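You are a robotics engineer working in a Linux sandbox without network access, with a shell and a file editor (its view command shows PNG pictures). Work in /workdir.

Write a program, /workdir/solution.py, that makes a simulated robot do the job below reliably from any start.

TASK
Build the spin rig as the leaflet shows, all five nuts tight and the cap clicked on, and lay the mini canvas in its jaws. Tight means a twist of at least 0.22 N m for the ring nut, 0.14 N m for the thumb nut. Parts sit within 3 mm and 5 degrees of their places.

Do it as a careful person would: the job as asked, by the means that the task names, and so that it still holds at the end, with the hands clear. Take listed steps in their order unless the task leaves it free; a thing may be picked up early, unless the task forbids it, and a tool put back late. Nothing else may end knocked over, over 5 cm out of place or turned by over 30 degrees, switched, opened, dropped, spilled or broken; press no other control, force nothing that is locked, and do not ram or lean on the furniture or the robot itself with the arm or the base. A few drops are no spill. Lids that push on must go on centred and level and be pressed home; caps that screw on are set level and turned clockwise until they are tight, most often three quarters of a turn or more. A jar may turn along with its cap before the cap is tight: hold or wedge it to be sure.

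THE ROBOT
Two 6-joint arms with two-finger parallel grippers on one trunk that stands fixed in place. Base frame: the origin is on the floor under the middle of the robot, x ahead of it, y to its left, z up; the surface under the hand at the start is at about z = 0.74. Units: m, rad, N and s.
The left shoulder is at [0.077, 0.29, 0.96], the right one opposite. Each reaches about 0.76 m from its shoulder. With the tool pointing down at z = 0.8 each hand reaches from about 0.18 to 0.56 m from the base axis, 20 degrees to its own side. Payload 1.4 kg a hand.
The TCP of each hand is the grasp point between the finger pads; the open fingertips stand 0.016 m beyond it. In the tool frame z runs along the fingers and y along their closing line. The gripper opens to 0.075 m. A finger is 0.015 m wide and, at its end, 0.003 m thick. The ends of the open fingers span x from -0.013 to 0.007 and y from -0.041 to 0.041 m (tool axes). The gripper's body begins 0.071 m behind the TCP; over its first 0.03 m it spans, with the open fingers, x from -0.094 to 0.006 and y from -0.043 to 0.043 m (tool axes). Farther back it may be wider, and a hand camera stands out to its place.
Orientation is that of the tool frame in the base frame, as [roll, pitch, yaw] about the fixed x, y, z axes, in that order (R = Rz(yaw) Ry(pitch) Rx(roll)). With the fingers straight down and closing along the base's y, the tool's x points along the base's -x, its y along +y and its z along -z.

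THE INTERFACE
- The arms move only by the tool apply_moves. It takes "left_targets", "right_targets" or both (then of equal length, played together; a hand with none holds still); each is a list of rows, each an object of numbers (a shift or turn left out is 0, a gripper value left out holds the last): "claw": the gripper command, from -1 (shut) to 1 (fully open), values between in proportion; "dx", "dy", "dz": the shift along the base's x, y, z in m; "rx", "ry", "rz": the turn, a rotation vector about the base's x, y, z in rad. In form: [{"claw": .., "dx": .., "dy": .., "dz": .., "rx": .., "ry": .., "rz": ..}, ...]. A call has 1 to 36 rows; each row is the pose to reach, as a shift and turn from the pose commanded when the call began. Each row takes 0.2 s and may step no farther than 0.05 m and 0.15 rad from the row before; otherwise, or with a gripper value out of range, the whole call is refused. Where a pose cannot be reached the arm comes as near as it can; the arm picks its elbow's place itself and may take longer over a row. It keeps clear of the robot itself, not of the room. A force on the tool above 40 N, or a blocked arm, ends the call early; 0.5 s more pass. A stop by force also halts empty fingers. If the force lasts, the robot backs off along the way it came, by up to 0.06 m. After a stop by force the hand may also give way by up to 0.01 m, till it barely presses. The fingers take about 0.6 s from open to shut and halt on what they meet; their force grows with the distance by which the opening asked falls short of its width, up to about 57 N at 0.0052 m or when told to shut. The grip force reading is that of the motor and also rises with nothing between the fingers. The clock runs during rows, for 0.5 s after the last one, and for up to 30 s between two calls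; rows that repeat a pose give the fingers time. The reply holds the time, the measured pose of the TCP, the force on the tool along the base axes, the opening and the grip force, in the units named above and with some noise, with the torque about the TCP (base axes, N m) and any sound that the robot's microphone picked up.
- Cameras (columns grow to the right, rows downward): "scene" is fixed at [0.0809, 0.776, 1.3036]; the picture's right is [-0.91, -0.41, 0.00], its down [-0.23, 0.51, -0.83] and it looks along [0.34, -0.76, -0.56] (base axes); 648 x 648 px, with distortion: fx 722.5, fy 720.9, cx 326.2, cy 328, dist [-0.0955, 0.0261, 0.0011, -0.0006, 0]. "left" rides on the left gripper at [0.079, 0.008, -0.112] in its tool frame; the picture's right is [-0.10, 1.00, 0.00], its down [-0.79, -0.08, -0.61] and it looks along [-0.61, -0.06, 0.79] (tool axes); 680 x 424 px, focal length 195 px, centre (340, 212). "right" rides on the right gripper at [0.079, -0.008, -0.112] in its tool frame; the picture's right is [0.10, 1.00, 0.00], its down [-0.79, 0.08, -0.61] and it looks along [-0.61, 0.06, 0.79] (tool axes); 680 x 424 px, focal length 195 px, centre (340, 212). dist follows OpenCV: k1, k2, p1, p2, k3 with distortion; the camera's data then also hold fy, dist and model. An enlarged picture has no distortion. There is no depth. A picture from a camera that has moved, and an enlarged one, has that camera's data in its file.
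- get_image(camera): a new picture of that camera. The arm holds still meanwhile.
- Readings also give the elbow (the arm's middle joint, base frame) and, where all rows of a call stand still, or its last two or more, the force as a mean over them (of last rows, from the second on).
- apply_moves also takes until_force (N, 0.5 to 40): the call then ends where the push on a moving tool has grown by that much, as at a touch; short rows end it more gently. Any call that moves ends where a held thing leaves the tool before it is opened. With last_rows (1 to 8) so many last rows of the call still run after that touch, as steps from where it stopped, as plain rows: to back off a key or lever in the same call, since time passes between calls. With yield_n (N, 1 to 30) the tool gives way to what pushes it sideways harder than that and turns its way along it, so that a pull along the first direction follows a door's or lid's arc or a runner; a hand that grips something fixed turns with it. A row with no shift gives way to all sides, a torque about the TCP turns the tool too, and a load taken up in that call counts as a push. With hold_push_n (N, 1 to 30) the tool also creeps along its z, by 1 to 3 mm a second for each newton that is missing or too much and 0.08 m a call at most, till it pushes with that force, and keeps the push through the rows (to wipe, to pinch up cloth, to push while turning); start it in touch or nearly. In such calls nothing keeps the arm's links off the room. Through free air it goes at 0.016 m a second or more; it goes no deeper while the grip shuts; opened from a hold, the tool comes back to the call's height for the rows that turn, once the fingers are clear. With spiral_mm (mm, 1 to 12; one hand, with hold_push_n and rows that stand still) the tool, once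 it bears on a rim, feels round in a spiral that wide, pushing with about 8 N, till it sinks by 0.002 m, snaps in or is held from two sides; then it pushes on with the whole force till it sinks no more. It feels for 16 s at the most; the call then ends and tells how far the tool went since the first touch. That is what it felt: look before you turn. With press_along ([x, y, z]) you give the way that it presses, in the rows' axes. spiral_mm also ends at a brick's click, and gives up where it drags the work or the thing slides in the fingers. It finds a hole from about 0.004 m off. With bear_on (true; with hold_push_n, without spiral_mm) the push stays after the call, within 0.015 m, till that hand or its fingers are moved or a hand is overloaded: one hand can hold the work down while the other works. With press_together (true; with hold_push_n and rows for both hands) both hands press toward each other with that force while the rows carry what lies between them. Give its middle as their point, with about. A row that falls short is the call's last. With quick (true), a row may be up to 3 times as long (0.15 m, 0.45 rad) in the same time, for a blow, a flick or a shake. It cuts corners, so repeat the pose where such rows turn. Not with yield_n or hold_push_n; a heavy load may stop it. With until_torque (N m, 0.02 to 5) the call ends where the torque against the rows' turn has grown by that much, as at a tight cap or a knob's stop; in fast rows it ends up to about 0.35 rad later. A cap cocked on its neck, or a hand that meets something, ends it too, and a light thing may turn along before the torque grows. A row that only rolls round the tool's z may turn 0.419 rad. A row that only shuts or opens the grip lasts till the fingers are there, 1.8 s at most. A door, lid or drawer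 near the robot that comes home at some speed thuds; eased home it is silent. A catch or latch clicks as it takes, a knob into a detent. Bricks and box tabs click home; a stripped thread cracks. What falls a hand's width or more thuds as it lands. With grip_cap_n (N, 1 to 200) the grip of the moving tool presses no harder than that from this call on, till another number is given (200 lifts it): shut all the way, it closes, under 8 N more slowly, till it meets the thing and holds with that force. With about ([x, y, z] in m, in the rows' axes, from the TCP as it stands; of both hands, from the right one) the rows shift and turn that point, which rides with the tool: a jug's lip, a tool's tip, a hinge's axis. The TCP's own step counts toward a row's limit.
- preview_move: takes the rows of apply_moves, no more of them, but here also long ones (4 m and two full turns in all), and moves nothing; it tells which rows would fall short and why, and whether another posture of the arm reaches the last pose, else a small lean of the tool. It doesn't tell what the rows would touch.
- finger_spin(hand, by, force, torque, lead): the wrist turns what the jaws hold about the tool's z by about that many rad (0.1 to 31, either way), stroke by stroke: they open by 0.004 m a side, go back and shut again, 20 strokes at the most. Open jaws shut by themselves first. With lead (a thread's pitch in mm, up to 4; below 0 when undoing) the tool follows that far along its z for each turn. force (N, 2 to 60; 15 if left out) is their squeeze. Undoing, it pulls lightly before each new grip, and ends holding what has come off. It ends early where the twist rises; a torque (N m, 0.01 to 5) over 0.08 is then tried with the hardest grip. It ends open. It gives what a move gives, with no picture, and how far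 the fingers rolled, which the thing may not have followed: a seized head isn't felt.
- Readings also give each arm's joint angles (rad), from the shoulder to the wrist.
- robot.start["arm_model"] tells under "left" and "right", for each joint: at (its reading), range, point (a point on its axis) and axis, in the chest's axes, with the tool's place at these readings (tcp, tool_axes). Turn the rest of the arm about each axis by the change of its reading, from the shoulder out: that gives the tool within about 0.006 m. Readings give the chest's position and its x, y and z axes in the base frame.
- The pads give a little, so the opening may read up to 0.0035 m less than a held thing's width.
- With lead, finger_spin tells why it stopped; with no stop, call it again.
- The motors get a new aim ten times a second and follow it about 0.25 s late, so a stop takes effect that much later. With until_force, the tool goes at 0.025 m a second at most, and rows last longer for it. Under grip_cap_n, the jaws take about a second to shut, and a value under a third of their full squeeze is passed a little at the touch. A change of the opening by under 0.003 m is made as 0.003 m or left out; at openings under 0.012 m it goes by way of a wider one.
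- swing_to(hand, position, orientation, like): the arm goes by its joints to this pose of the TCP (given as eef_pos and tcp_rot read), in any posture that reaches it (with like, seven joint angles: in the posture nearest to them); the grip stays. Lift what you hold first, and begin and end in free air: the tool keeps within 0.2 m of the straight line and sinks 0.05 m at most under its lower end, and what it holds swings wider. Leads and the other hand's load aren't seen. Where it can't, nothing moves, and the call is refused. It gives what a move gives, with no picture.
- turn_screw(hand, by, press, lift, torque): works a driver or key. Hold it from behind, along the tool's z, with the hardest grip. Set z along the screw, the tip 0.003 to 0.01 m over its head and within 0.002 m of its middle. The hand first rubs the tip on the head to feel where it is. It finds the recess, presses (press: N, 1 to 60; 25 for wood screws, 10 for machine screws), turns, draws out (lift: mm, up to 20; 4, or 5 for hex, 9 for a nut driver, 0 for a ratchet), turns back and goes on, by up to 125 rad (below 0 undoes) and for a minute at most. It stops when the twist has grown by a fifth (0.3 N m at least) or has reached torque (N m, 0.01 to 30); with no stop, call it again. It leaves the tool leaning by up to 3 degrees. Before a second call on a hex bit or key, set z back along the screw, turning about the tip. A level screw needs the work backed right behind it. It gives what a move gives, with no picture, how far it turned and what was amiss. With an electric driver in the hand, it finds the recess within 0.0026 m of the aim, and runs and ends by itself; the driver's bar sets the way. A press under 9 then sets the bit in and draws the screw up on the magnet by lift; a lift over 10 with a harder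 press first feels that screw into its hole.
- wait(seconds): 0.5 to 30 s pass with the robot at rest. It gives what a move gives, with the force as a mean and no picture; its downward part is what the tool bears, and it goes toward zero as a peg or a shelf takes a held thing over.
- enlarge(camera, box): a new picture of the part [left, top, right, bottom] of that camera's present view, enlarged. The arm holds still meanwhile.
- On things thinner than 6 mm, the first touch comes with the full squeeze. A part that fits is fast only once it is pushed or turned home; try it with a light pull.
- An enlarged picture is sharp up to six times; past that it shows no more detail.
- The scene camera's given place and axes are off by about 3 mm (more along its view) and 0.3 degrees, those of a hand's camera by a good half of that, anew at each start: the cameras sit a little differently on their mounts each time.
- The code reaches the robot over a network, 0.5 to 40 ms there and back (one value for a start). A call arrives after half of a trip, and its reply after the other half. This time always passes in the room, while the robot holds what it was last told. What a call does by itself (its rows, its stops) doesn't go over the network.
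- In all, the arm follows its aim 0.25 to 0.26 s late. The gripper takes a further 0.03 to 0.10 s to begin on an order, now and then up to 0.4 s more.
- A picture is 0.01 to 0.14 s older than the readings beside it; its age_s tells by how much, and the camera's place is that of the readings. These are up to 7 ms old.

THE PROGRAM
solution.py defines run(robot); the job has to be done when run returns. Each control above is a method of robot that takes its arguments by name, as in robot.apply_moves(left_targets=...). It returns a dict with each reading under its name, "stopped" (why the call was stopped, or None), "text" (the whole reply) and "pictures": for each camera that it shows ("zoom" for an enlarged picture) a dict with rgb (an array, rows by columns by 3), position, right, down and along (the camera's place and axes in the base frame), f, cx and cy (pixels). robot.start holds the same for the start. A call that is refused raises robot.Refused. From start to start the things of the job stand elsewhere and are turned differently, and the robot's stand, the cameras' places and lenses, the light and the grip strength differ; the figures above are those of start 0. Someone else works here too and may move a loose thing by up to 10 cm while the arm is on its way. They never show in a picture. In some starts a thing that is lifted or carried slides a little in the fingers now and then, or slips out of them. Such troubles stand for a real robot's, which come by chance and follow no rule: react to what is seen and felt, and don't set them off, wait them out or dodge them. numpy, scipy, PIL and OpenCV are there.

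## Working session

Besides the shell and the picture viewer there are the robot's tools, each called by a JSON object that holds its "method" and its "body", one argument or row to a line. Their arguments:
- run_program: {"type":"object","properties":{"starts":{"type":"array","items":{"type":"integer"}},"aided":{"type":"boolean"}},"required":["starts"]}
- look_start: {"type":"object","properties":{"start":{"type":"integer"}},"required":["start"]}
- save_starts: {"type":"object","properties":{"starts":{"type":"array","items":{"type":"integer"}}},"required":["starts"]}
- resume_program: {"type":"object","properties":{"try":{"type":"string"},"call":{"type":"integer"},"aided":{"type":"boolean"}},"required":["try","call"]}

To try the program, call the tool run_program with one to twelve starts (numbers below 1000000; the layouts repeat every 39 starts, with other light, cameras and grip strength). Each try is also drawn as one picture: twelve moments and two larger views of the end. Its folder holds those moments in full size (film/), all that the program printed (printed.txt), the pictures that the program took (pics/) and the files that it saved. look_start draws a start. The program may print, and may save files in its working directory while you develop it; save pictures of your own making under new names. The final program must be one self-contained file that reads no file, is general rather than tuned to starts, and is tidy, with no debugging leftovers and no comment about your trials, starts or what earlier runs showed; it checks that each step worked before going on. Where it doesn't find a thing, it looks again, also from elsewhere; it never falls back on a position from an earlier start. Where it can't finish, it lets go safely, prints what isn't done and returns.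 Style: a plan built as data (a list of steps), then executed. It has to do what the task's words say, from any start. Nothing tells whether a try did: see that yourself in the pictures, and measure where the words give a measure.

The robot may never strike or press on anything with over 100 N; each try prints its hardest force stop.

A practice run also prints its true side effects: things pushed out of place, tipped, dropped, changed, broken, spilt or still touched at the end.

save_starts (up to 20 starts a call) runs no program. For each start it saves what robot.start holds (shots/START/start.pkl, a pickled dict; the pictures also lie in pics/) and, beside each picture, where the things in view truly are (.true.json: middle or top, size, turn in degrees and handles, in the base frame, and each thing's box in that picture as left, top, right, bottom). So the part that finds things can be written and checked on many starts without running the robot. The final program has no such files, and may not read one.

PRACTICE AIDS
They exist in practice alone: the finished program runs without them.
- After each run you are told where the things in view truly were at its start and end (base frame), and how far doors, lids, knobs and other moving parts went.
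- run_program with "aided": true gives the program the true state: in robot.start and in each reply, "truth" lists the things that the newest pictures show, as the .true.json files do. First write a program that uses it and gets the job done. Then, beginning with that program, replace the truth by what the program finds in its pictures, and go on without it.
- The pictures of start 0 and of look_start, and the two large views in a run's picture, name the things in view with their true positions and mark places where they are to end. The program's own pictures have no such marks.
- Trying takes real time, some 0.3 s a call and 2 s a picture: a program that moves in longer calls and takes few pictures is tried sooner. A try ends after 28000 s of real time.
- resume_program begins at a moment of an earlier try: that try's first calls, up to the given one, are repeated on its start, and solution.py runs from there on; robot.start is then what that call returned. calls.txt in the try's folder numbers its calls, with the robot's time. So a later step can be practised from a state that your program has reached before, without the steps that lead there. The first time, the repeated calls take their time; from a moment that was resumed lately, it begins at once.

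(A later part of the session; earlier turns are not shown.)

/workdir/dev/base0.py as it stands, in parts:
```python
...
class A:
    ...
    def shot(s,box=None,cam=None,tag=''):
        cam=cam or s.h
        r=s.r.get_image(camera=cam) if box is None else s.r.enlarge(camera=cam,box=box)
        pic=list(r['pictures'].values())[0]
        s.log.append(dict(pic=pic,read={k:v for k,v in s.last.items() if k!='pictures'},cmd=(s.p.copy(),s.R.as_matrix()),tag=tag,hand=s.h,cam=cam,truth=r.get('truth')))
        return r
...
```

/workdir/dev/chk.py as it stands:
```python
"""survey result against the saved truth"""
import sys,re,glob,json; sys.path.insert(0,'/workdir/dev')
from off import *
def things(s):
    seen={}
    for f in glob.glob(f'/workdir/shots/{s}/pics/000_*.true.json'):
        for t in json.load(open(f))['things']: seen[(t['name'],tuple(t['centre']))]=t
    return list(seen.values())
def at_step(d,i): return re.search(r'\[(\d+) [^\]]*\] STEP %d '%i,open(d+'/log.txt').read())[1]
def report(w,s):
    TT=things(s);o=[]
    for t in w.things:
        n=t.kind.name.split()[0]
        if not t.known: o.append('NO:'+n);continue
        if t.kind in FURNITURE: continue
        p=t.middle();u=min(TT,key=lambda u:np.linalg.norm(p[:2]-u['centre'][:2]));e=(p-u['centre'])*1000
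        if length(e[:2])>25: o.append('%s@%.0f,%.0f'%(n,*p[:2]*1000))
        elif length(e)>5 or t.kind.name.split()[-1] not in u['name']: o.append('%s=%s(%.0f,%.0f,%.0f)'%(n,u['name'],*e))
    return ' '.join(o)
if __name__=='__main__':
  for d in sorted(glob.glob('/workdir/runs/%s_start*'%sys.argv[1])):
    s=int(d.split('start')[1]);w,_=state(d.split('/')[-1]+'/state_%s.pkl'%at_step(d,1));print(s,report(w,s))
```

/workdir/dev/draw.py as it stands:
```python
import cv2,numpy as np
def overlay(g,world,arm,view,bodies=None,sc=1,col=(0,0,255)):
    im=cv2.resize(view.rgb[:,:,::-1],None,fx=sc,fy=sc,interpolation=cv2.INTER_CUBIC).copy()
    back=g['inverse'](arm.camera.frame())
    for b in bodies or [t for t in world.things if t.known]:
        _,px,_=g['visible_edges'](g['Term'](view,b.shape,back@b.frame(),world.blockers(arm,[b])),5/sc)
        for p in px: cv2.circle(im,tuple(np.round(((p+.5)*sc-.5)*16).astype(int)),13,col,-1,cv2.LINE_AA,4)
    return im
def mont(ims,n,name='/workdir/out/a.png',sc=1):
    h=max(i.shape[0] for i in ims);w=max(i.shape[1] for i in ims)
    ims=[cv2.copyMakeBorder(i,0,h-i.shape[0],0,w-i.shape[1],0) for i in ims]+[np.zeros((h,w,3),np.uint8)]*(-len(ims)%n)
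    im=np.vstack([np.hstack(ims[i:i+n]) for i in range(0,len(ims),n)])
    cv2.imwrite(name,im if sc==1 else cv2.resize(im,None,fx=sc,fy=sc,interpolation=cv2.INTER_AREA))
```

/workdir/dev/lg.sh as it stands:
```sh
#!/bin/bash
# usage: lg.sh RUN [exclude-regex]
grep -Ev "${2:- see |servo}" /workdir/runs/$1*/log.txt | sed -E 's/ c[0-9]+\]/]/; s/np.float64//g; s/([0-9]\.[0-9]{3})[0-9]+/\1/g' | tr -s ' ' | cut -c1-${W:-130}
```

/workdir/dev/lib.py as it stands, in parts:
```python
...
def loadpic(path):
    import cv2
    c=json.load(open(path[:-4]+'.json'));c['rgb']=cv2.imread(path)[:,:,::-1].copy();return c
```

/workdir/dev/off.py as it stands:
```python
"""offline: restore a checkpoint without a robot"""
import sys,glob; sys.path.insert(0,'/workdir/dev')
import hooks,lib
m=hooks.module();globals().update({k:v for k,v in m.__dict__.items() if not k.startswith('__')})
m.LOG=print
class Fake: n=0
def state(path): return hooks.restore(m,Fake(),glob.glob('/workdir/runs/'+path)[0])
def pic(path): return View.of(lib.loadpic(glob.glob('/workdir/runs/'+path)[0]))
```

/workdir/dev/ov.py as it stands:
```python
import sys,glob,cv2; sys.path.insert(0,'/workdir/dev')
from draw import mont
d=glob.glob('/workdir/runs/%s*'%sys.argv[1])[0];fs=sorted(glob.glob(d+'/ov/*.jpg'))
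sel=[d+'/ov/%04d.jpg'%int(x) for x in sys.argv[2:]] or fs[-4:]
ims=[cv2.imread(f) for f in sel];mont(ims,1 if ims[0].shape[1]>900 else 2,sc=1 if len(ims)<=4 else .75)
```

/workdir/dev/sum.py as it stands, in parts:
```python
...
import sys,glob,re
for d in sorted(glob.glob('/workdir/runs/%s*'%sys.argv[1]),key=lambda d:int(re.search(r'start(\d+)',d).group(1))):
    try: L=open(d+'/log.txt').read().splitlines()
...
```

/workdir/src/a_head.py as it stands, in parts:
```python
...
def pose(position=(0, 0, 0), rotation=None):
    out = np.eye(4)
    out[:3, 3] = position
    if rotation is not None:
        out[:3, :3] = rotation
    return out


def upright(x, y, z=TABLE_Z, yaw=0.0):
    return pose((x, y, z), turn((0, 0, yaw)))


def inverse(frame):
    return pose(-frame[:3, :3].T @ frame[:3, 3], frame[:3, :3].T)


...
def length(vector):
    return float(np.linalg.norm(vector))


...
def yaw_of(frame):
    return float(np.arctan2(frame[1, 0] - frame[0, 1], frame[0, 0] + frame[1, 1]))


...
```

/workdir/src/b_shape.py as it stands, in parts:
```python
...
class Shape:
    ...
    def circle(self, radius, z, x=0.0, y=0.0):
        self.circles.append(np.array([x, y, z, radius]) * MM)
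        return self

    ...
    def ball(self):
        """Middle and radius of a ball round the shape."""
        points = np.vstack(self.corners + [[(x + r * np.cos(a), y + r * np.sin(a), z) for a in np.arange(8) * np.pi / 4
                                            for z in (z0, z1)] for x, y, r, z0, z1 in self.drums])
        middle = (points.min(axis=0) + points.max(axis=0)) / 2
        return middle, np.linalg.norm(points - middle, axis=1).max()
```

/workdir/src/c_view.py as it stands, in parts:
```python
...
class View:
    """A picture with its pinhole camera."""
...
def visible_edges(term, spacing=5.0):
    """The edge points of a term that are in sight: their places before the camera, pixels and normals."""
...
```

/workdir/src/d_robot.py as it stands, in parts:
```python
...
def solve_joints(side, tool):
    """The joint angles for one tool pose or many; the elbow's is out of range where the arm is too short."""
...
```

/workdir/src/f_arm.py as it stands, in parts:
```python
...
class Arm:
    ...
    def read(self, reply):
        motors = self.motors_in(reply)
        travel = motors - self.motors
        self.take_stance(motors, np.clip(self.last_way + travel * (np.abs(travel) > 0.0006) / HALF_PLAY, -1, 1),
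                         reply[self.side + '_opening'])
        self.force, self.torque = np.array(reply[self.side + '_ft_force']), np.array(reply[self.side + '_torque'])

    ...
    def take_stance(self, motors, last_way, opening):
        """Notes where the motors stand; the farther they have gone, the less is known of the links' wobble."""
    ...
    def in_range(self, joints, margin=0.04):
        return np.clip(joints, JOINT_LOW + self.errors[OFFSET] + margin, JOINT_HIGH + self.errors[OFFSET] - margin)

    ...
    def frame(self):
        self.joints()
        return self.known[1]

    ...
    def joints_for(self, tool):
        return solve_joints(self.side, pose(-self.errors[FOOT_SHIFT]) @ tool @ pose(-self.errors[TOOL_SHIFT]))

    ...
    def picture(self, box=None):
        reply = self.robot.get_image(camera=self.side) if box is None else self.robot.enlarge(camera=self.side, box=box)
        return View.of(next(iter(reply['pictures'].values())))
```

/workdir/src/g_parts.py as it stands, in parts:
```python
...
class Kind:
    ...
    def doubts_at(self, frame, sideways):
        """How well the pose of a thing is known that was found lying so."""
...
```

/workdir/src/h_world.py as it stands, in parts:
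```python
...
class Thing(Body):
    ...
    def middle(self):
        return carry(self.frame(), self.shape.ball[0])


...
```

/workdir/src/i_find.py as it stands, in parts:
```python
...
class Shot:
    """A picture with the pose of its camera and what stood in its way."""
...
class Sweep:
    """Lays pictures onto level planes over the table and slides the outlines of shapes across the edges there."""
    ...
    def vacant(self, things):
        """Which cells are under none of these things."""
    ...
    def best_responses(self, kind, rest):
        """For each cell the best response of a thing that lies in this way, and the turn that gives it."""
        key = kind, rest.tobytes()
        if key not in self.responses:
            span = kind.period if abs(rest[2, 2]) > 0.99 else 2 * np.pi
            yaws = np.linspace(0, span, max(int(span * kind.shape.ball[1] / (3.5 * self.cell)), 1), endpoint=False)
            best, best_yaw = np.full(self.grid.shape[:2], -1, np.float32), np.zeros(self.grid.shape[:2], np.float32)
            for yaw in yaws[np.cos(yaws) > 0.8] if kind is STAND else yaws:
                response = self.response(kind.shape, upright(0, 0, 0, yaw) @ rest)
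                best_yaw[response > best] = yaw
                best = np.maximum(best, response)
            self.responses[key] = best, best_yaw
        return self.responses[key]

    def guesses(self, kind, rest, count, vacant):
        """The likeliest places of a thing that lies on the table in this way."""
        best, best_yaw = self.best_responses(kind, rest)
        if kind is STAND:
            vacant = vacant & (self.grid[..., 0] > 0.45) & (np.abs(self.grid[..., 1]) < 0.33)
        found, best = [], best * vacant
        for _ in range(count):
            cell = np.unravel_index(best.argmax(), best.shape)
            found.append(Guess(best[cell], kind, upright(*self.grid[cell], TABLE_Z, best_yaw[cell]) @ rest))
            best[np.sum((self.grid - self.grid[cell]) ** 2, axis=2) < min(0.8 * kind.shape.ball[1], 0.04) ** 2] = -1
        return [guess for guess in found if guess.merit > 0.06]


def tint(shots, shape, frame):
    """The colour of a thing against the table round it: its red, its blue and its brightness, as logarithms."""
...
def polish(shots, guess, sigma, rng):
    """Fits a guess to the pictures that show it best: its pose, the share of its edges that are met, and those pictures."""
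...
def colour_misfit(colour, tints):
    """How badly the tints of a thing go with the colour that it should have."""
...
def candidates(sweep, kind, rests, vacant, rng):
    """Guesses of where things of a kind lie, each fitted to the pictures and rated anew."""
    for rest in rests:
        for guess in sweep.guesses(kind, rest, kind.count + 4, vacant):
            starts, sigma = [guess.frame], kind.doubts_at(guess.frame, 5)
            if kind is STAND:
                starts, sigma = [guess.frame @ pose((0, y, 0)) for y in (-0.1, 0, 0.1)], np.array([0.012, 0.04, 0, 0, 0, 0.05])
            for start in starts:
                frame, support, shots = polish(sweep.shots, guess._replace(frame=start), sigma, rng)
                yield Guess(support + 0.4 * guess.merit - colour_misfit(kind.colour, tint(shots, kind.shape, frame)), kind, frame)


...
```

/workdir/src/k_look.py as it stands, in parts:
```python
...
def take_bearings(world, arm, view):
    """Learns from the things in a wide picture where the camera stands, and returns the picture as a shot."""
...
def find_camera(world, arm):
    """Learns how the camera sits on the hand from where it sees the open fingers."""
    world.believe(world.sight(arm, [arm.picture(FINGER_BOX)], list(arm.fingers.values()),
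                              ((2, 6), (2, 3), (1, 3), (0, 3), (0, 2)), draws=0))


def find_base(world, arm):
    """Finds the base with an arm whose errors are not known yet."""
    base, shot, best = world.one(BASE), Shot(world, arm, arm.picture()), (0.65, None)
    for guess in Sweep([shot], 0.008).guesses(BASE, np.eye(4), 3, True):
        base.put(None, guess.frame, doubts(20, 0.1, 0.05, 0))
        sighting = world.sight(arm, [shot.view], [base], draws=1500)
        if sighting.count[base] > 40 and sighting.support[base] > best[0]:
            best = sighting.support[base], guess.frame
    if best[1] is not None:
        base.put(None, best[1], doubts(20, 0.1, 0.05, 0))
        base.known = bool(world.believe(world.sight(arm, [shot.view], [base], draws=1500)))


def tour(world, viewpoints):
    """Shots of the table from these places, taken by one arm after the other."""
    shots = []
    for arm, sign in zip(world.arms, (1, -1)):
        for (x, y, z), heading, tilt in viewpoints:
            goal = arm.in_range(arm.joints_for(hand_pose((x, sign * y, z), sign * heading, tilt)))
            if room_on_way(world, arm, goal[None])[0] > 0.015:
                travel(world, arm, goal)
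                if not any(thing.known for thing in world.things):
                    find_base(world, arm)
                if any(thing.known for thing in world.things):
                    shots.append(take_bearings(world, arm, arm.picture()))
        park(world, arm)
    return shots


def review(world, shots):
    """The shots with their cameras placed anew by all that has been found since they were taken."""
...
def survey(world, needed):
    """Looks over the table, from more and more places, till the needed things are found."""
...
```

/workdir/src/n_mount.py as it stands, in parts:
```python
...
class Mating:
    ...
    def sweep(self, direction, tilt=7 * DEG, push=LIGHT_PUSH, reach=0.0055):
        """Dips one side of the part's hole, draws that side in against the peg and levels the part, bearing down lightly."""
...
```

```bash
cd /workdir; W=110 dev/lg.sh 055_start8 | sed -n 1,75p
```

```text
[0 0s] STEP 0 take stock
[31 56s] STEP 1 slip on (bearing washer)
[31 56s] direct 1.075 0.0
[31 56s] approach bearing washer right cost 1.08 3
[36 91s] TROUBLE EXC Trouble('the bearing washer was not where it had been') @ slip_on:22 bring:16 fetch:158 c
[36 91s] direct 1.048 0.0
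[36 91s] approach bearing washer right cost 1.05 3
[46 104s] shut 30.8 of 32.0
[48 107s] in hand [ 0.3 -0.1 0.5 0.3 0.1 -0.1]
[48 107s] place cost 0.393
[51 110s] miss [-0.8 -1.9 73.3 -1.4 0. 0.5]
[51 110s] bias bearing washer [-0.8 -0.9 1.3] tilt 2 gauge 0.001
[53 112s] miss [-1. -1.1 63.5 0.5 -0.8 0.2]
[53 112s] bias bearing washer [-1.1 -1.1 1.5] tilt 4 gauge 0.001
[55 113s] miss [ 2.5 2. 67.6 2. -1.9 -0.3]
[55 113s] bias bearing washer [-0.6 -0.1 0.6] tilt 3 gauge 0.001
[57 114s] miss [ 1.5 0.4 65.1 0.6 -0.8 -0.2]
[57 114s] bias bearing washer [0.4 0.4 0.1] tilt 1 gauge 0.002
[59 116s] miss [ 0.5 -0.7 65.4 0. -0.4 -0.2]
[59 116s] bias bearing washer [0.4 0.3 0.4] tilt 1 gauge 0.002
[60 118s] sank 57.4 [-0.5 -1. 56.2 -0.2 0.2 0.1]
[61 119s] sank 51.4 [ 0.4 0.8 57.2 0.2 -0.1 0.1]
[62 119s] miss [ 0.7 0.7 56.4 0.2 -0.3 0.1]
[62 119s] bias bearing washer [-0.4 -0.3 0.4] tilt 0 gauge 0.002
[63 123s] swept [-1.4 -1.4 51.2 -0.2 0.1 0.1]
[64 124s] sank 51.4 [-0.3 -1.2 51.5 -0.3 0.2 -0. ]
[65 127s] sank 1.5 [-0. -0.8 35.9 -0.3 0.3 -0.1]
[66 129s] sank 1.5 [-0.3 0.2 23. 0.1 0.1 0. ]
[67 132s] sank 1.5 [-1.2 -0.1 10.1 -0. 0.3 0. ]
[68 133s] sank 1.5 [-1.2 0.1 9.7 -0. 0.3 0. ]
[69 133s] miss [ 0.4 1.9 10.8 0.2 -0.1 0. ]
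[70 133s] miss [ 2.3 3.8 13.6 4.5 -0.4 0.4]
[70 133s] bias bearing washer [-2.8 -2.4 0.6] tilt 86 gauge 0.002
[71 138s] swept [-0.6 5.8 14. 1.1 0.3 0.4]
[72 140s] sank 1.5 [ 0.2 4.3 14.3 1.2 -0.2 -0. ]
[73 140s] miss [ 1.3 4.2 13.8 -0.1 1.3 -0.1]
[73 140s] bias bearing washer [-2.7 -2.8 0.8] tilt 85 gauge 0.003
[74 144s] swept [ 4.1 1.8 13.2 1. -0.6 -0.4]
[75 146s] sank 1.5 [ 2.4 4.3 13.6 0.8 -0.6 0. ]
[76 146s] miss [ 3.5 3.6 13.4 0.3 0.2 -0.1]
[76 146s] bias bearing washer [-2.5 -2.4 0.4] tilt 82 gauge 0.003
[77 150s] swept [ 2.4 6.1 12.4 1.4 -0.6 0. ]
[78 152s] sank 1.5 [ 2.8 5.8 11.9 1.2 -0.7 0.1]
[79 152s] miss [ 3.9 6.1 12.5 1.3 -0.9 0.1]
[80 152s] miss [ 4.2 6.5 15.5 3.4 -2. 0.2]
[80 152s] bias bearing washer [-2.9 -2.6 2.5] tilt 72 gauge 0.003
[81 157s] swept [ 1.7 9.5 14.2 2.1 -0.8 0.4]
[83 158s] miss [ 2.2 9.1 15.1 1.8 -0.8 0.4]
[84 158s] miss [ 2.2 9. 16.5 -2.5 3.6 0.1]
[84 158s] bias bearing washer [-2.7 -2.9 3.5] tilt 66 gauge 0.003
[86 160s] miss [ 4.9 7.4 23.3 1.5 -1. 0. ]
[86 160s] bias bearing washer [-4.2 -3.6 3.3] tilt 60 gauge 0.003
[88 161s] miss [ 5.2 6.7 21.6 1.3 -1.2 -0. ]
[88 161s] bias bearing washer [-3.9 -4.4 3.6] tilt 60 gauge 0.003
[90 162s] miss [ 5.1 6.6 20.4 1.4 -1.3 -0. ]
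[90 162s] bias bearing washer [-4. -4.5 3.4] tilt 59 gauge 0.003
[91 164s] sank 1.5 [ 3.3 7.3 18.6 1.5 -1.1 0.2]
[92 164s] miss [ 4.8 6.6 20. 1.4 -1.1 0.1]
[92 164s] bias bearing washer [-4.3 -4.5 3. ] tilt 59 gauge 0.003
[93 169s] swept [ 3.8 6.6 17.6 1.4 -1.1 0.1]
[94 170s] sank 1.5 [ 4.9 6.6 18.2 1.5 -1.2 0. ]
[95 170s] miss [ 5.1 6.1 18.1 1.3 -1.1 -0. ]
[95 170s] bias bearing washer [-5. -4.9 4.1] tilt 59 gauge 0.003
[96 175s] swept [ 5.1 5.2 17.3 1.3 -1.1 -0.1]
[97 176s] sank 1.5 [ 5.8 5.8 15.9 1.4 -1.2 -0.1]
[98 176s] miss [ 5.1 5.7 15.2 1.4 -1.2 -0.1]
[98 176s] bias bearing washer [-5. -4.3 4.2] tilt 59 gauge 0.003
[99 180s] swept [ 5.1 4. 13.5 1.3 -1.1 -0.2]
[100 182s] sank 1.5 [ 5.2 4.9 14.5 1.4 -1.1 -0.3]
[101 182s] miss [ 6.4 4.2 15.1 1.4 -1.3 -0.4]
[101 182s] bias bearing washer [6.3 4.1 2.1] tilt 0 gauge 0.003
[102 186s] swept [ 4.3 6.9 16.1 1.6 -1.1 0. ]
[103 188s] sank 1.5 [ 4.6 5.7 13.9 1.5 -1.2 0. ]
[104 188s] miss [ 4.3 6.3 14.1 1.4 -1.2 0.1]
[104 188s] bias bearing washer [4.3 6.2 1.1] tilt 0 gauge 0.003
```

```bash
cd /workdir; python dev/ov.py 055_start8 45 48 59 62 69 70; sed -n 60,70p runs/055_start8/calls.txt
```

```text
60 117.5 s apply_moves
61 119.0 s apply_moves
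62 119.0 s enlarge
63 123.4 s apply_moves
64 124.5 s apply_moves
65 126.9 s apply_moves
66 129.2 s apply_moves
67 131.5 s apply_moves
68 133.2 s apply_moves
69 133.2 s enlarge
70 133.3 s enlarge
```

View /workdir/out/a.png

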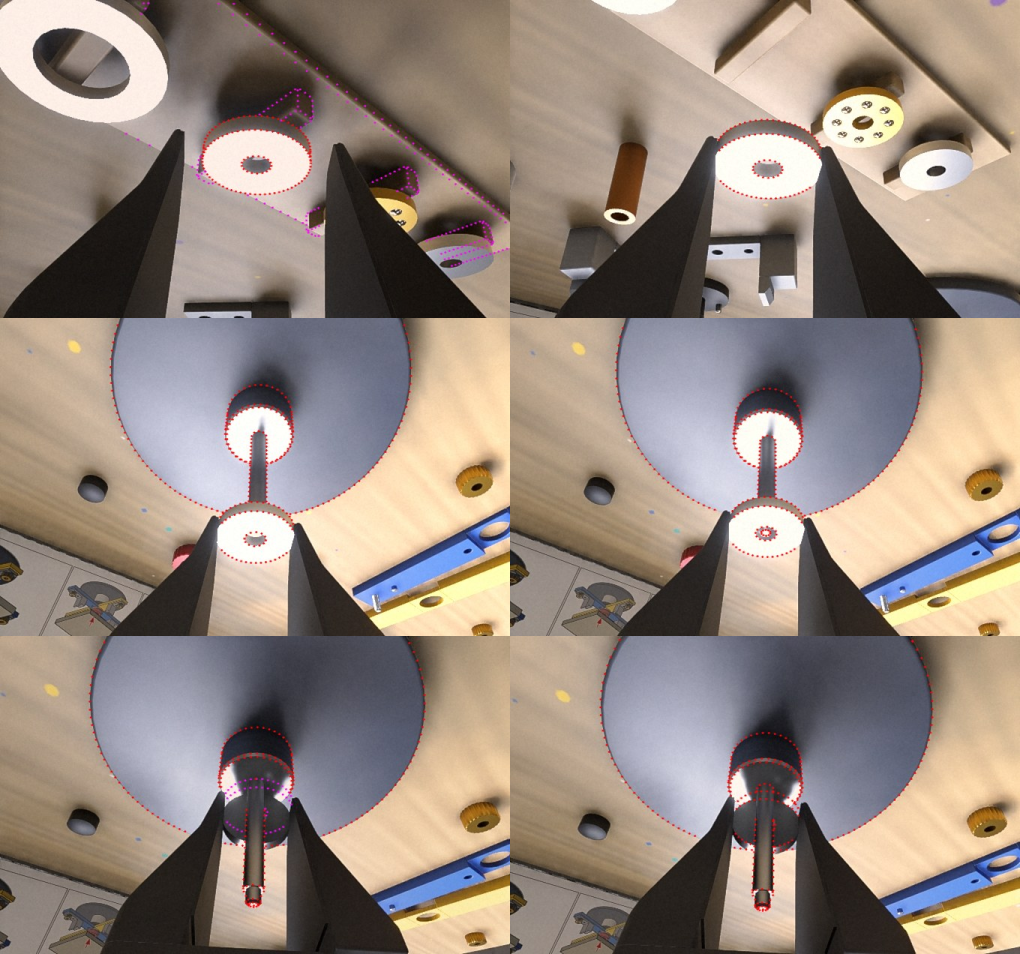

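```bash
cd /workdir; grep " see " runs/055_start8/log.txt | sed -E 's/ c[0-9]+\]/]/' | awk '{n=substr($1,2)+0} n>=32 && n<=80' | cut -c1-150; ls runs/055_start1/pics | head -8; cat dev/lib.py dev/draw.py
cat > dev/shots.py <<'EOF'
"""rebuild the survey's shots of a run"""
import sys; sys.path.insert(0,'/workdir/dev')
from chk import *
import lib,os
def rebuild(run,upto=None):
    d=glob.glob('/workdir/runs/'+run)[0];n=int(at_step(d,1));w,_=state(run+'/state_%d.pkl'%n);w0,_=state(run+'/state_0.pkl');shots=[]
    for f in sorted(glob.glob(d+'/pics/*.png'))[:None]:
        side=os.path.basename(f)[:-4].split('_')[1]
        if side not in('left','right'): 
            if shots and side=='zoom': break
            continue
        if os.path.basename(f).startswith('000'): continue
        p=lib.loadpic(f);i=side=='right';a=w.arms[i]
        cam=pose(p['position'],Rotation.from_matrix(np.column_stack([p['right'],p['down'],p['along']])).as_matrix())
        class S: pass
        s=S();s.arm=a;s.stance=(solve_joints(side,cam@inverse(w0.arms[i].camera.local)),np.zeros(6),0.075);s.view=View.of(p);shots.append(s)
    return w,review(w,shots[:upto])
def draw(shot,items,sc=1):
    im=cv2.resize(shot.view.rgb[:,:,::-1],None,fx=sc,fy=sc,interpolation=cv2.INTER_CUBIC)
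    for shape,fr in items:
        for p in visible_edges(Term(shot.view,shape,inverse(shot.camera)@fr,[]),5)[1]: cv2.circle(im,tuple(np.round(((p+.5)*sc-.5)*16).astype(int)),10,(0,0,255),-1,cv2.LINE_AA,4)
    return im
EOF
cat > dev/x.py <<'EOF'
from shots import *
from draw import mont
ims=[]
for s in (1,3,4):
    w,shots=rebuild('055_start%d'%s,12);u=[t for t in things(s) if t['name'].startswith('upper')][0]
    fr=upright(*u['centre'][:2],TABLE_Z,u['yaw']*DEG);lb=[t for t in things(s) if t['name'].startswith('lower')][0];fr[:2,3]+=w.one(LOWER_BAR).middle()[:2]-lb['centre'][:2]
    for t in w.things:
        if t.kind in (UPPER_BAR,THUMB_NUT,CAP): t.known=False
    shots=review(w,shots)
    f,sup,sh=polish(shots,Guess(0,UPPER_BAR,fr),UPPER_BAR.doubts_at(fr,5),w.rng);tt=tint(sh,UPPER_BAR.shape,f)
    print(s,len(shots),'true',fr[:2,3]*1000,u['yaw'],'support %.2f'%sup,np.round(tt,2).tolist(),colour_misfit('yellow',tt))
    sw=Sweep(shots,0.006);vac=sw.vacant([t for t in w.things if t.known and t.shape.ball[1]>.07])
    for g in sw.guesses(UPPER_BAR,UPPER_BAR.usual[0],5,vac): print('   ',g.frame[:2,3]*1000,'%.0f %.2f'%(yaw_of(g.frame)/DEG,g.merit))
    for g in candidates(sw,UPPER_BAR,UPPER_BAR.usual,vac,w.rng): print('  c',g.frame[:2,3]*1000,'%.0f %.2f'%(yaw_of(g.frame)/DEG,g.merit))
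    ims.append(draw(sh[0],[(UPPER_BAR.shape,f)]))
mont(ims,2)
EOF
cd dev; python x.py
```

```text
[34 91s]   see r board:0.70/270:3.8 base:0.90/237:3.6 jaw:0.96/99:3.3 washer:0.91/57:3.8 cage:0.84/51:3.6 washer:0.76/49:3.5 bush:0.97/38:4.5 canvas:0
[35 91s]   see r washer:0.48/163:0.7 board:0.67/339:0.6
[36 91s]   see r board:0.71/277:0.1 base:0.91/237:0.3 jaw:0.98/99:0.2 washer:0.91/57:0.2 cage:0.76/51:0.2 bush:1.00/38:0.4 canvas:1.00/38:0.3 nut:0.89
[38 96s]   see r board:0.82/226:1.2 hub:0.85/96:1.8 jaw:0.88/83:1.6 washer:0.78/77:0.8 bar:0.83/54:4.0 sleeve:0.91/57:1.1 washer:0.76/49:0.7 jaw:0.82/
[39 96s]   see r washer:0.96/166:1.5 board:0.55/400:0.4
[43 101s]   see r washer:0.98/186:2.6 board:0.45/415:2.6
[45 102s]   see r washer:0.96/206:0.9 board:0.45/347:0.9
[48 107s]   see r washer:0.99/154:1.0
[50 110s]   see r bar:0.86/265:8.4 base:0.85/255:5.9 hub:0.77/159:5.9 bar:0.71/143:9.1 nut:0.97/31:7.5 nut:0.74/27:14.6 nut:0.89/28:13.6
[51 110s]   see r washer:0.95/110:0.2 base:0.79/332:0.7
[53 112s]   see r washer:0.66/110:0.3 base:0.84/310:1.3
[55 113s]   see r washer:0.95/109:0.4 base:0.96/328:1.4
[57 114s]   see r washer:0.98/109:0.1 base:0.96/309:1.0
[59 116s]   see r washer:0.95/110:0.1 base:0.95/303:0.7
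[62 119s]   see r washer:1.00/108:0.0 base:0.95/307:1.1
[69 133s]   see r washer:0.19/78:0.1 base:0.94/301:2.9
[70 133s]   see r washer:0.53/70:3.9 base:0.95/316:0.3
[73 140s]   see r washer:0.59/75:0.4 base:0.94/305:1.5
[76 146s]   see r washer:0.59/71:0.5 base:0.93/315:1.5
[79 152s]   see r washer:0.25/72:0.3 base:0.92/326:1.5
[80 152s]   see r washer:0.61/74:3.1 base:0.91/329:0.2
000_left.json
000_left.png
000_right.json
000_right.png
000_scene.json
000_scene.png
001_zoom.json
001_zoom.png
import glob,os,pickle,json,sys,time
def load(upto='z'):
    g={}
    for f in sorted(glob.glob('/workdir/src/*.py')):
        if os.path.basename(f)[0]<=upto: exec(compile(open(f).read(),f,'exec'),g)
    return g
def loadpic(path):
    import cv2
    c=json.load(open(path[:-4]+'.json'));c['rgb']=cv2.imread(path)[:,:,::-1].copy();return c
import cv2,numpy as np
def overlay(g,world,arm,view,bodies=None,sc=1,col=(0,0,255)):
    im=cv2.resize(view.rgb[:,:,::-1],None,fx=sc,fy=sc,interpolation=cv2.INTER_CUBIC).copy()
    back=g['inverse'](arm.camera.frame())
    for b in bodies or [t for t in world.things if t.known]:
        _,px,_=g['visible_edges'](g['Term'](view,b.shape,back@b.frame(),world.blockers(arm,[b])),5/sc)
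        for p in px: cv2.circle(im,tuple(np.round(((p+.5)*sc-.5)*16).astype(int)),13,col,-1,cv2.LINE_AA,4)
    return im
def mont(ims,n,name='/workdir/out/a.png',sc=1):
    h=max(i.shape[0] for i in ims);w=max(i.shape[1] for i in ims)
    ims=[cv2.copyMakeBorder(i,0,h-i.shape[0],0,w-i.shape[1],0) for i in ims]+[np.zeros((h,w,3),np.uint8)]*(-len(ims)%n)
    im=np.vstack([np.hstack(ims[i:i+n]) for i in range(0,len(ims),n)])
    cv2.imwrite(name,im if sc==1 else cv2.resize(im,None,fx=sc,fy=sc,interpolation=cv2.INTER_AREA))
1 12 true [239.2 447.4] 15.0 support 0.86 [-0.03, -0.1, 0.07] 0.0041269020597739375
    [ 248. -144.] 104 0.20
    [260. 582.] 19 0.18
    [230. -78.] 104 0.18
    [218. -36.] 104 0.17
    [212.  84.] 85 0.17
  c [ 242.3 -149.3] 105 0.36
  c [265.4 583. ] 15 0.19
  c [219.4 -89.2] 107 0.18
  c [212.8 -37.1] 105 0.30
  c [207.3  90.1] 77 0.13
3 12 true [269.4 382.2] 12.0 support 0.79 [-0.02, -0.11, 0.11] 0.0
    [278. 354.] 9 0.24
    [ 230. -114.] 104 0.19
    [296. 390.] 9 0.18
    [ 248. -186.] 104 0.18
    [458. -36.] 95 0.18
  c [287.6 353.3] 13 0.38
  c [ 225.  -117.3] 103 0.23
  c [288.9 387.9] 13 0.64
  c [ 239.8 -186.8] 103 0.29
  c [461.6 -25.6] 97 0.13
4 12 true [356.5 162.3] 11.0 support 0.91 [-0.0, -0.45, 0.11] 0.0
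    [362. 162.] 9 0.36
    [500. 192.] 9 0.24
    [ 314. -264.] 104 0.20
    [ 326. -312.] 104 0.19
    [320. 156.] 9 0.19
  c [358.6 162.5] 12 1.05
  c [495.7 192.7] 13 0.49
  c [ 307.3 -264.8] 103 0.38
  c [ 319.5 -314.7] 104 0.38
  c [324.8 155.2] 12 0.63
```

View /workdir/out/a.png

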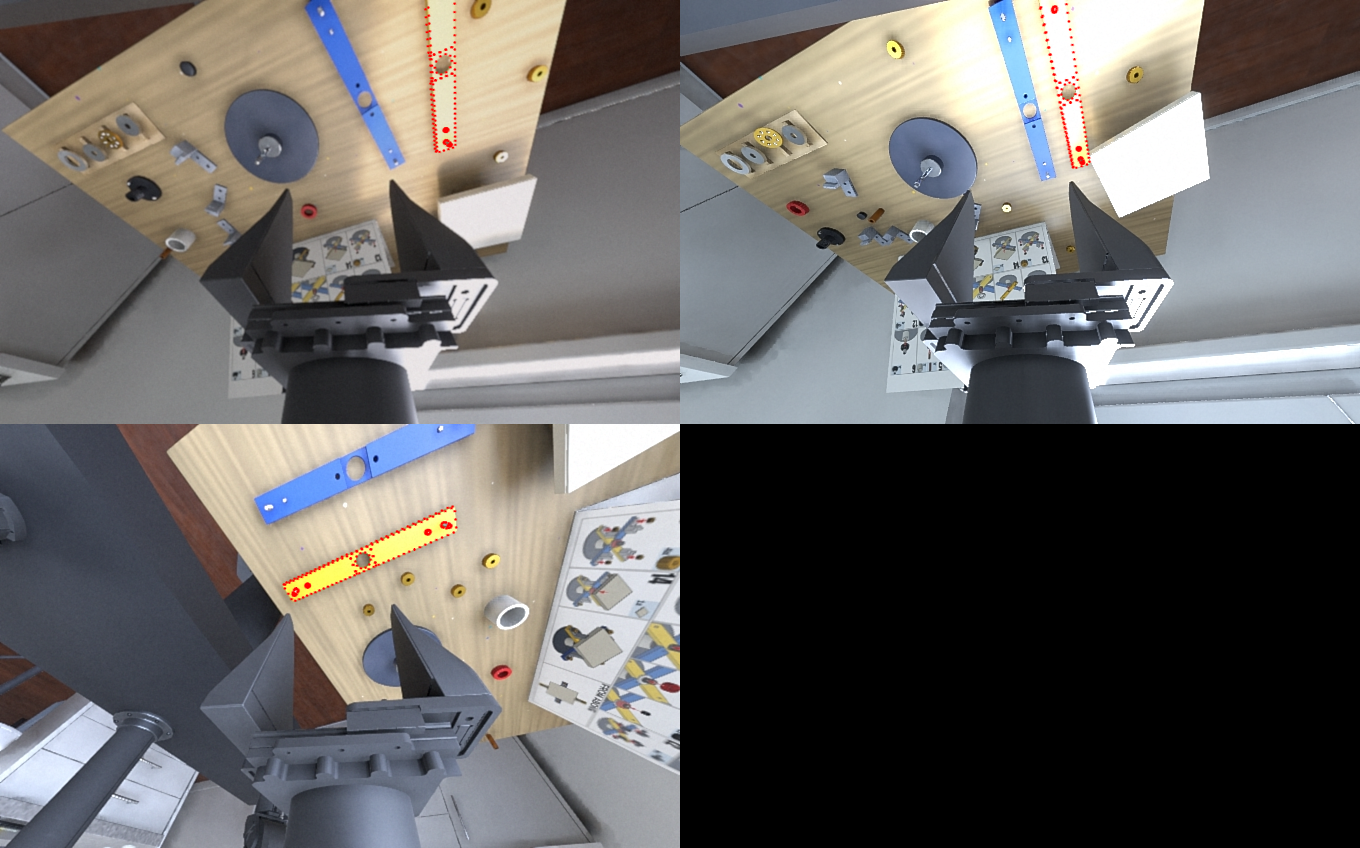

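```bash
cd /workdir; python - <<'EOF'
import sys;sys.path.insert(0,'dev')
import cv2
from draw import mont
mont([cv2.imread('shots/%d/pics/000_scene.png'%s) for s in (2,11)],2)
EOF
cat > dev/replay.py <<'EOF'
"""replays the survey on the recorded pictures of runs"""
import sys; sys.path.insert(0,'/workdir/dev')
from chk import *
import lib,os,time,itertools
class Out(Exception): pass
def replay(d):
    run=d.split('/')[-1];w,_=state(run+'/state_0.pkl');mounts=[a.camera.local.copy() for a in w.arms]
    fs=[f for f in sorted(glob.glob(d+'/pics/*.png')) if '/000_' not in f]
    for a,f in zip(w.arms,fs):
        a.picture=lambda box=None,f=f:View.of(lib.loadpic(f));find_camera(w,a)
    fs=list(itertools.takewhile(lambda f:'zoom' not in f,fs[2:]))[:-1]
    groups=[list(g) for _,g in itertools.groupby(fs,key=lambda f:'left' in f)];used=[0];allshots=[]
    def tour(world,vp):
        if len(groups)<2: raise Out
        shots=[];used[0]+=1
        for i,a in enumerate(w.arms):
            for f in groups.pop(0):
                p=lib.loadpic(f);cam=pose(p['position'],Rotation.from_matrix(np.column_stack([p['right'],p['down'],p['along']])).as_matrix())
                q=solve_joints(a.side,cam@inverse(mounts[i]));a.take_stance(q,np.sign(q-a.motors),0.075);v=View.of(p);a.picture=lambda box=None:v
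                shots+=m.look_round(w,a)
            a.take_stance(a.in_range(a.joints_for(PARK[a.side])),np.zeros(6),0.075)
        allshots.extend(shots)
        return shots
    m.tour=tour;t=time.process_time()
    try: m.survey(w,[t for t in w.things if t.kind in KIT])
    except Out: pass
    return w,allshots,used[0],time.process_time()-t
def report(w,s):
    TT=things(s);o=[];K=[t for t in w.things if t.known and t.kind in KIT]
    P=np.array([t.middle() for t in K]);U=[min(TT,key=lambda u:np.linalg.norm(p[:2]-u['centre'][:2])) for p in P];E=(P-[u['centre'] for u in U])*1000
    ok=np.linalg.norm(E,axis=1)<20;A=np.c_[P[:,:2],np.ones(len(P))];E-=A@np.linalg.lstsq(A[ok],E[ok],rcond=None)[0]
    for t,u,e,p in zip(K,U,E,P):
        n=t.kind.name.split()[0]
        if length(e[:2])>25: o.append('%s@%.0f,%.0f'%(n[0] if n=='thumb' else n,*p[:2]*1000))
        elif length(e)>4 or t.kind.name.split()[-1] not in u['name']: o.append('%s=%s(%.0f,%.0f,%.0f)'%(n,u['name'],*e))
    return ' '.join(['NO:'+t.kind.name for t in w.things if not t.known]+o)
def one(d):
    s=int(d.split('start')[1]);w,sh,n,t=replay(d);return '%d stages %d cpu %.0f %s'%(s,n,t,report(w,s%39))
if __name__=='__main__':
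    from multiprocessing import Pool
    for l in Pool(2).imap(one,[d for a in sys.argv[1:] for d in sorted(glob.glob('/workdir/runs/%s*'%a))]): print(l)
EOF
python - <<'EOF'
p='/workdir/src/k_look.py';s=open(p).read()
s=s.replace('''                if not any(thing.known for thing in world.things):
                    find_base(world, arm)
                if any(thing.known for thing in world.things):
                    shots.append(take_bearings(world, arm, arm.picture()))
''','''                shots += look_round(world, arm)
''')
s=s.replace('''def find_base(world, arm):
    """Finds the base with an arm whose errors are not known yet."""
    base, shot, best = world.one(BASE), Shot(world, arm, arm.picture()), (0.65, None)''','''def find_base(world, arm, view):
    """Finds the base with an arm whose errors are not known yet."""
    base, shot, best = world.one(BASE), Shot(world, arm, view), (0.65, None)''')
s=s.replace('''def tour(world, viewpoints):''','''def look_round(world, arm):
    """The shots that an arm can take where it stands: one, or none while it has nothing to take its bearings from."""
    view = arm.picture()
    if not any(thing.known for thing in world.things):
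        find_base(world, arm, view)
    return [take_bearings(world, arm, view)] if any(thing.known for thing in world.things) else []


def tour(world, viewpoints):''')
open(p,'w').write(s)
p='/workdir/src/i_find.py';s=open(p).read()
s=s.replace("(3.5 * self.cell)","((3.5 if kind is STAND else 2) * self.cell)")
s=s.replace('''            vacant = vacant & (self.grid[..., 0] > 0.45) & (np.abs(self.grid[..., 1]) < 0.33)
''','''            vacant = vacant & (self.grid[..., 0] > 0.45) & (np.abs(self.grid[..., 1]) < 0.33)
        else:
            vacant = vacant & (np.linalg.norm(np.abs(self.grid) - SHOULDERS['left'][:2], axis=2) < 0.77)
''')
s=s.replace("kind.count + 4","kind.count + 6")
open(p,'w').write(s)
EOF
time python dev/replay.py 055
```

```text
1 stages 1 cpu 37 t@386,586 t@186,489 t@523,458 t@262,586 cap@212,85
2 stages 3 cpu 168 NO:jaw wide=bearing washer(-3,-3,1) bearing=canvas jaw(-18,16,-8) bearing=wide clamp washer(1,6,0) t@452,268 t@345,465 t@392,471 t@430,-131 cap@475,375
3 stages 1 cpu 54 t@255,480 t@475,259 t@191,146 t@632,407 cap@468,-83
4 stages 1 cpu 34 t@543,120 t@422,118 t@357,76 t@502,80 cap@363,-188
5 stages 1 cpu 49 ball=ball cage(-5,3,-1) t@350,-13 t@392,377 t@283,363 t@522,313 cap@533,37
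6 stages 1 cpu 57 t@275,292 t@377,473 t@184,255 t@536,325 cap@397,-209
7 stages 1 cpu 40 t@215,160 t@289,387 t@515,16 t@500,59 cap@226,-102
8 stages 1 cpu 53 t@325,231 t@468,248 t@374,473 t@263,449 cap@536,74
real	4m30.993s
user	8m11.405s
sys	0m2.471s
```

View /workdir/out/a.png

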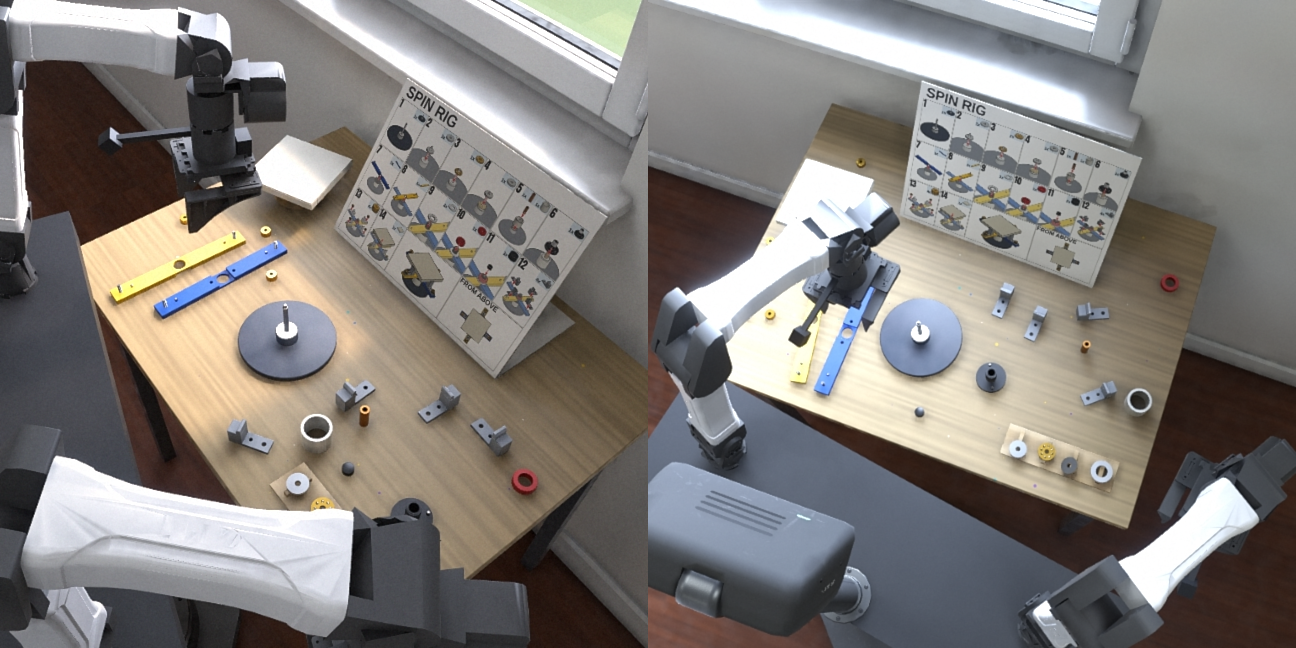

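```bash
cd /workdir; cat > dev/x.py <<'EOF'
from replay import *
from shots import draw
from draw import mont
import pickle
m.VIEWPOINTS=m.VIEWPOINTS[:1]
cand=m.candidates
def c2(sweep,kind,*a):
    r=list(cand(sweep,kind,*a))
    if kind in (CAP,THUMB_NUT,WASHER,WIDE_WASHER,JAW): print(kind.name[:6],' '.join('%.0f,%.0f:%.2f%s'%(*g.frame[:2,3]*1000,g.merit,np.round(tint(sweep.shots,kind.shape,g.frame),1).tolist() if kind in(CAP,THUMB_NUT) else '') for g in sorted(r,key=lambda g:-g.merit)[:kind.count+2]))
    return r
m.candidates=c2
w,shots,_,_=replay('/workdir/runs/055_start2');print(report(w,2))
shots=review(w,shots)
mont([draw(shots[i],[(t.shape,t.frame()) for t in w.things if t.known and t.kind in KIT]) for i in (3,5,7,9)],2)
EOF
cd dev; python x.py
```

```text
jaw 646,-150:0.78 345,-192:0.41 363,-240:0.35 450,-558:0.31 334,528:0.25 425,553:0.23
wide w 631,-143:0.79 388,-261:0.68 477,-233:0.66
bearin 622,-143:0.99 629,-137:0.86 392,-263:0.85 357,-123:0.55
thumb  470,373:0.75[-0.0, -0.0, -0.1] 343,457:0.71[0.0, -0.1, -0.1] 636,-132:0.63[-0.1, 0.1, -0.0] 393,468:0.55[0.0, -0.0, 0.0] 669,-249:0.49[0.1, 0.0, -0.0] 400,-274:0.46[-0.0, 0.1, 0.0]
cap 470,372:0.72[-0.0, -0.0, -0.1] 518,-272:0.65[-0.0, -0.0, 0.0] 482,-228:0.49[-0.0, 0.0, -0.7]
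jaw 646,-150:0.78 345,-192:0.41 363,-240:0.35 450,-558:0.31 334,528:0.25 425,553:0.23
wide w 630,-144:0.79 631,-143:0.74 473,-233:0.60
thumb  470,373:0.75[-0.0, -0.0, -0.1] 343,457:0.71[0.0, -0.1, -0.1] 636,-132:0.63[-0.1, 0.1, -0.0] 393,468:0.55[0.0, -0.0, 0.0] 354,-215:0.51[0.0, 0.0, 0.0] 643,-151:0.19[-0.1, 0.3, 0.1]
cap 470,372:0.72[-0.0, -0.0, -0.1] 518,-272:0.65[-0.0, -0.0, 0.0] 482,-228:0.49[-0.0, 0.0, -0.7]
jaw 318,-32:1.17 600,-82:1.08 648,-155:1.07 492,-15:1.06 335,-117:0.43 346,-165:0.37
wide w 353,-129:0.80 382,-231:0.78 354,-133:0.75
thumb  449,267:1.04[0.1, -0.1, -0.3] 475,375:1.01[0.0, -0.0, -0.1] 344,464:0.97[0.1, -0.3, -0.2] 396,470:0.95[0.1, -0.1, -0.2] 355,-184:0.54[0.0, -0.0, -0.1] 574,-85:0.41[-0.1, 0.2, -0.0]
cap 475,375:1.08[-0.0, -0.0, -0.1] 433,-126:0.96[-0.0, 0.1, -0.6] 467,-218:0.84[-0.1, 0.2, -0.6]
jaw 648,-155:1.07 389,-87:0.53 333,-118:0.43 346,-165:0.37 344,538:0.36 231,-622:0.32
thumb  355,-184:0.54[0.0, -0.0, -0.1] 584,583:0.48[0.0, -0.0, 0.1] 346,-166:0.37[0.0, 0.0, 0.2] 638,-133:0.37[-0.1, 0.3, -0.0] 433,-126:0.35[-0.0, 0.1, -0.5] 411,-247:0.30[-0.0, 0.0, 0.1]
NO:jaw NO:thumb nut wide=bearing washer(-3,-3,0) bearing=canvas jaw(-18,16,-8) bearing=wide clamp washer(0,6,0) t@449,267 t@344,464 t@396,470 cap@475,375
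```

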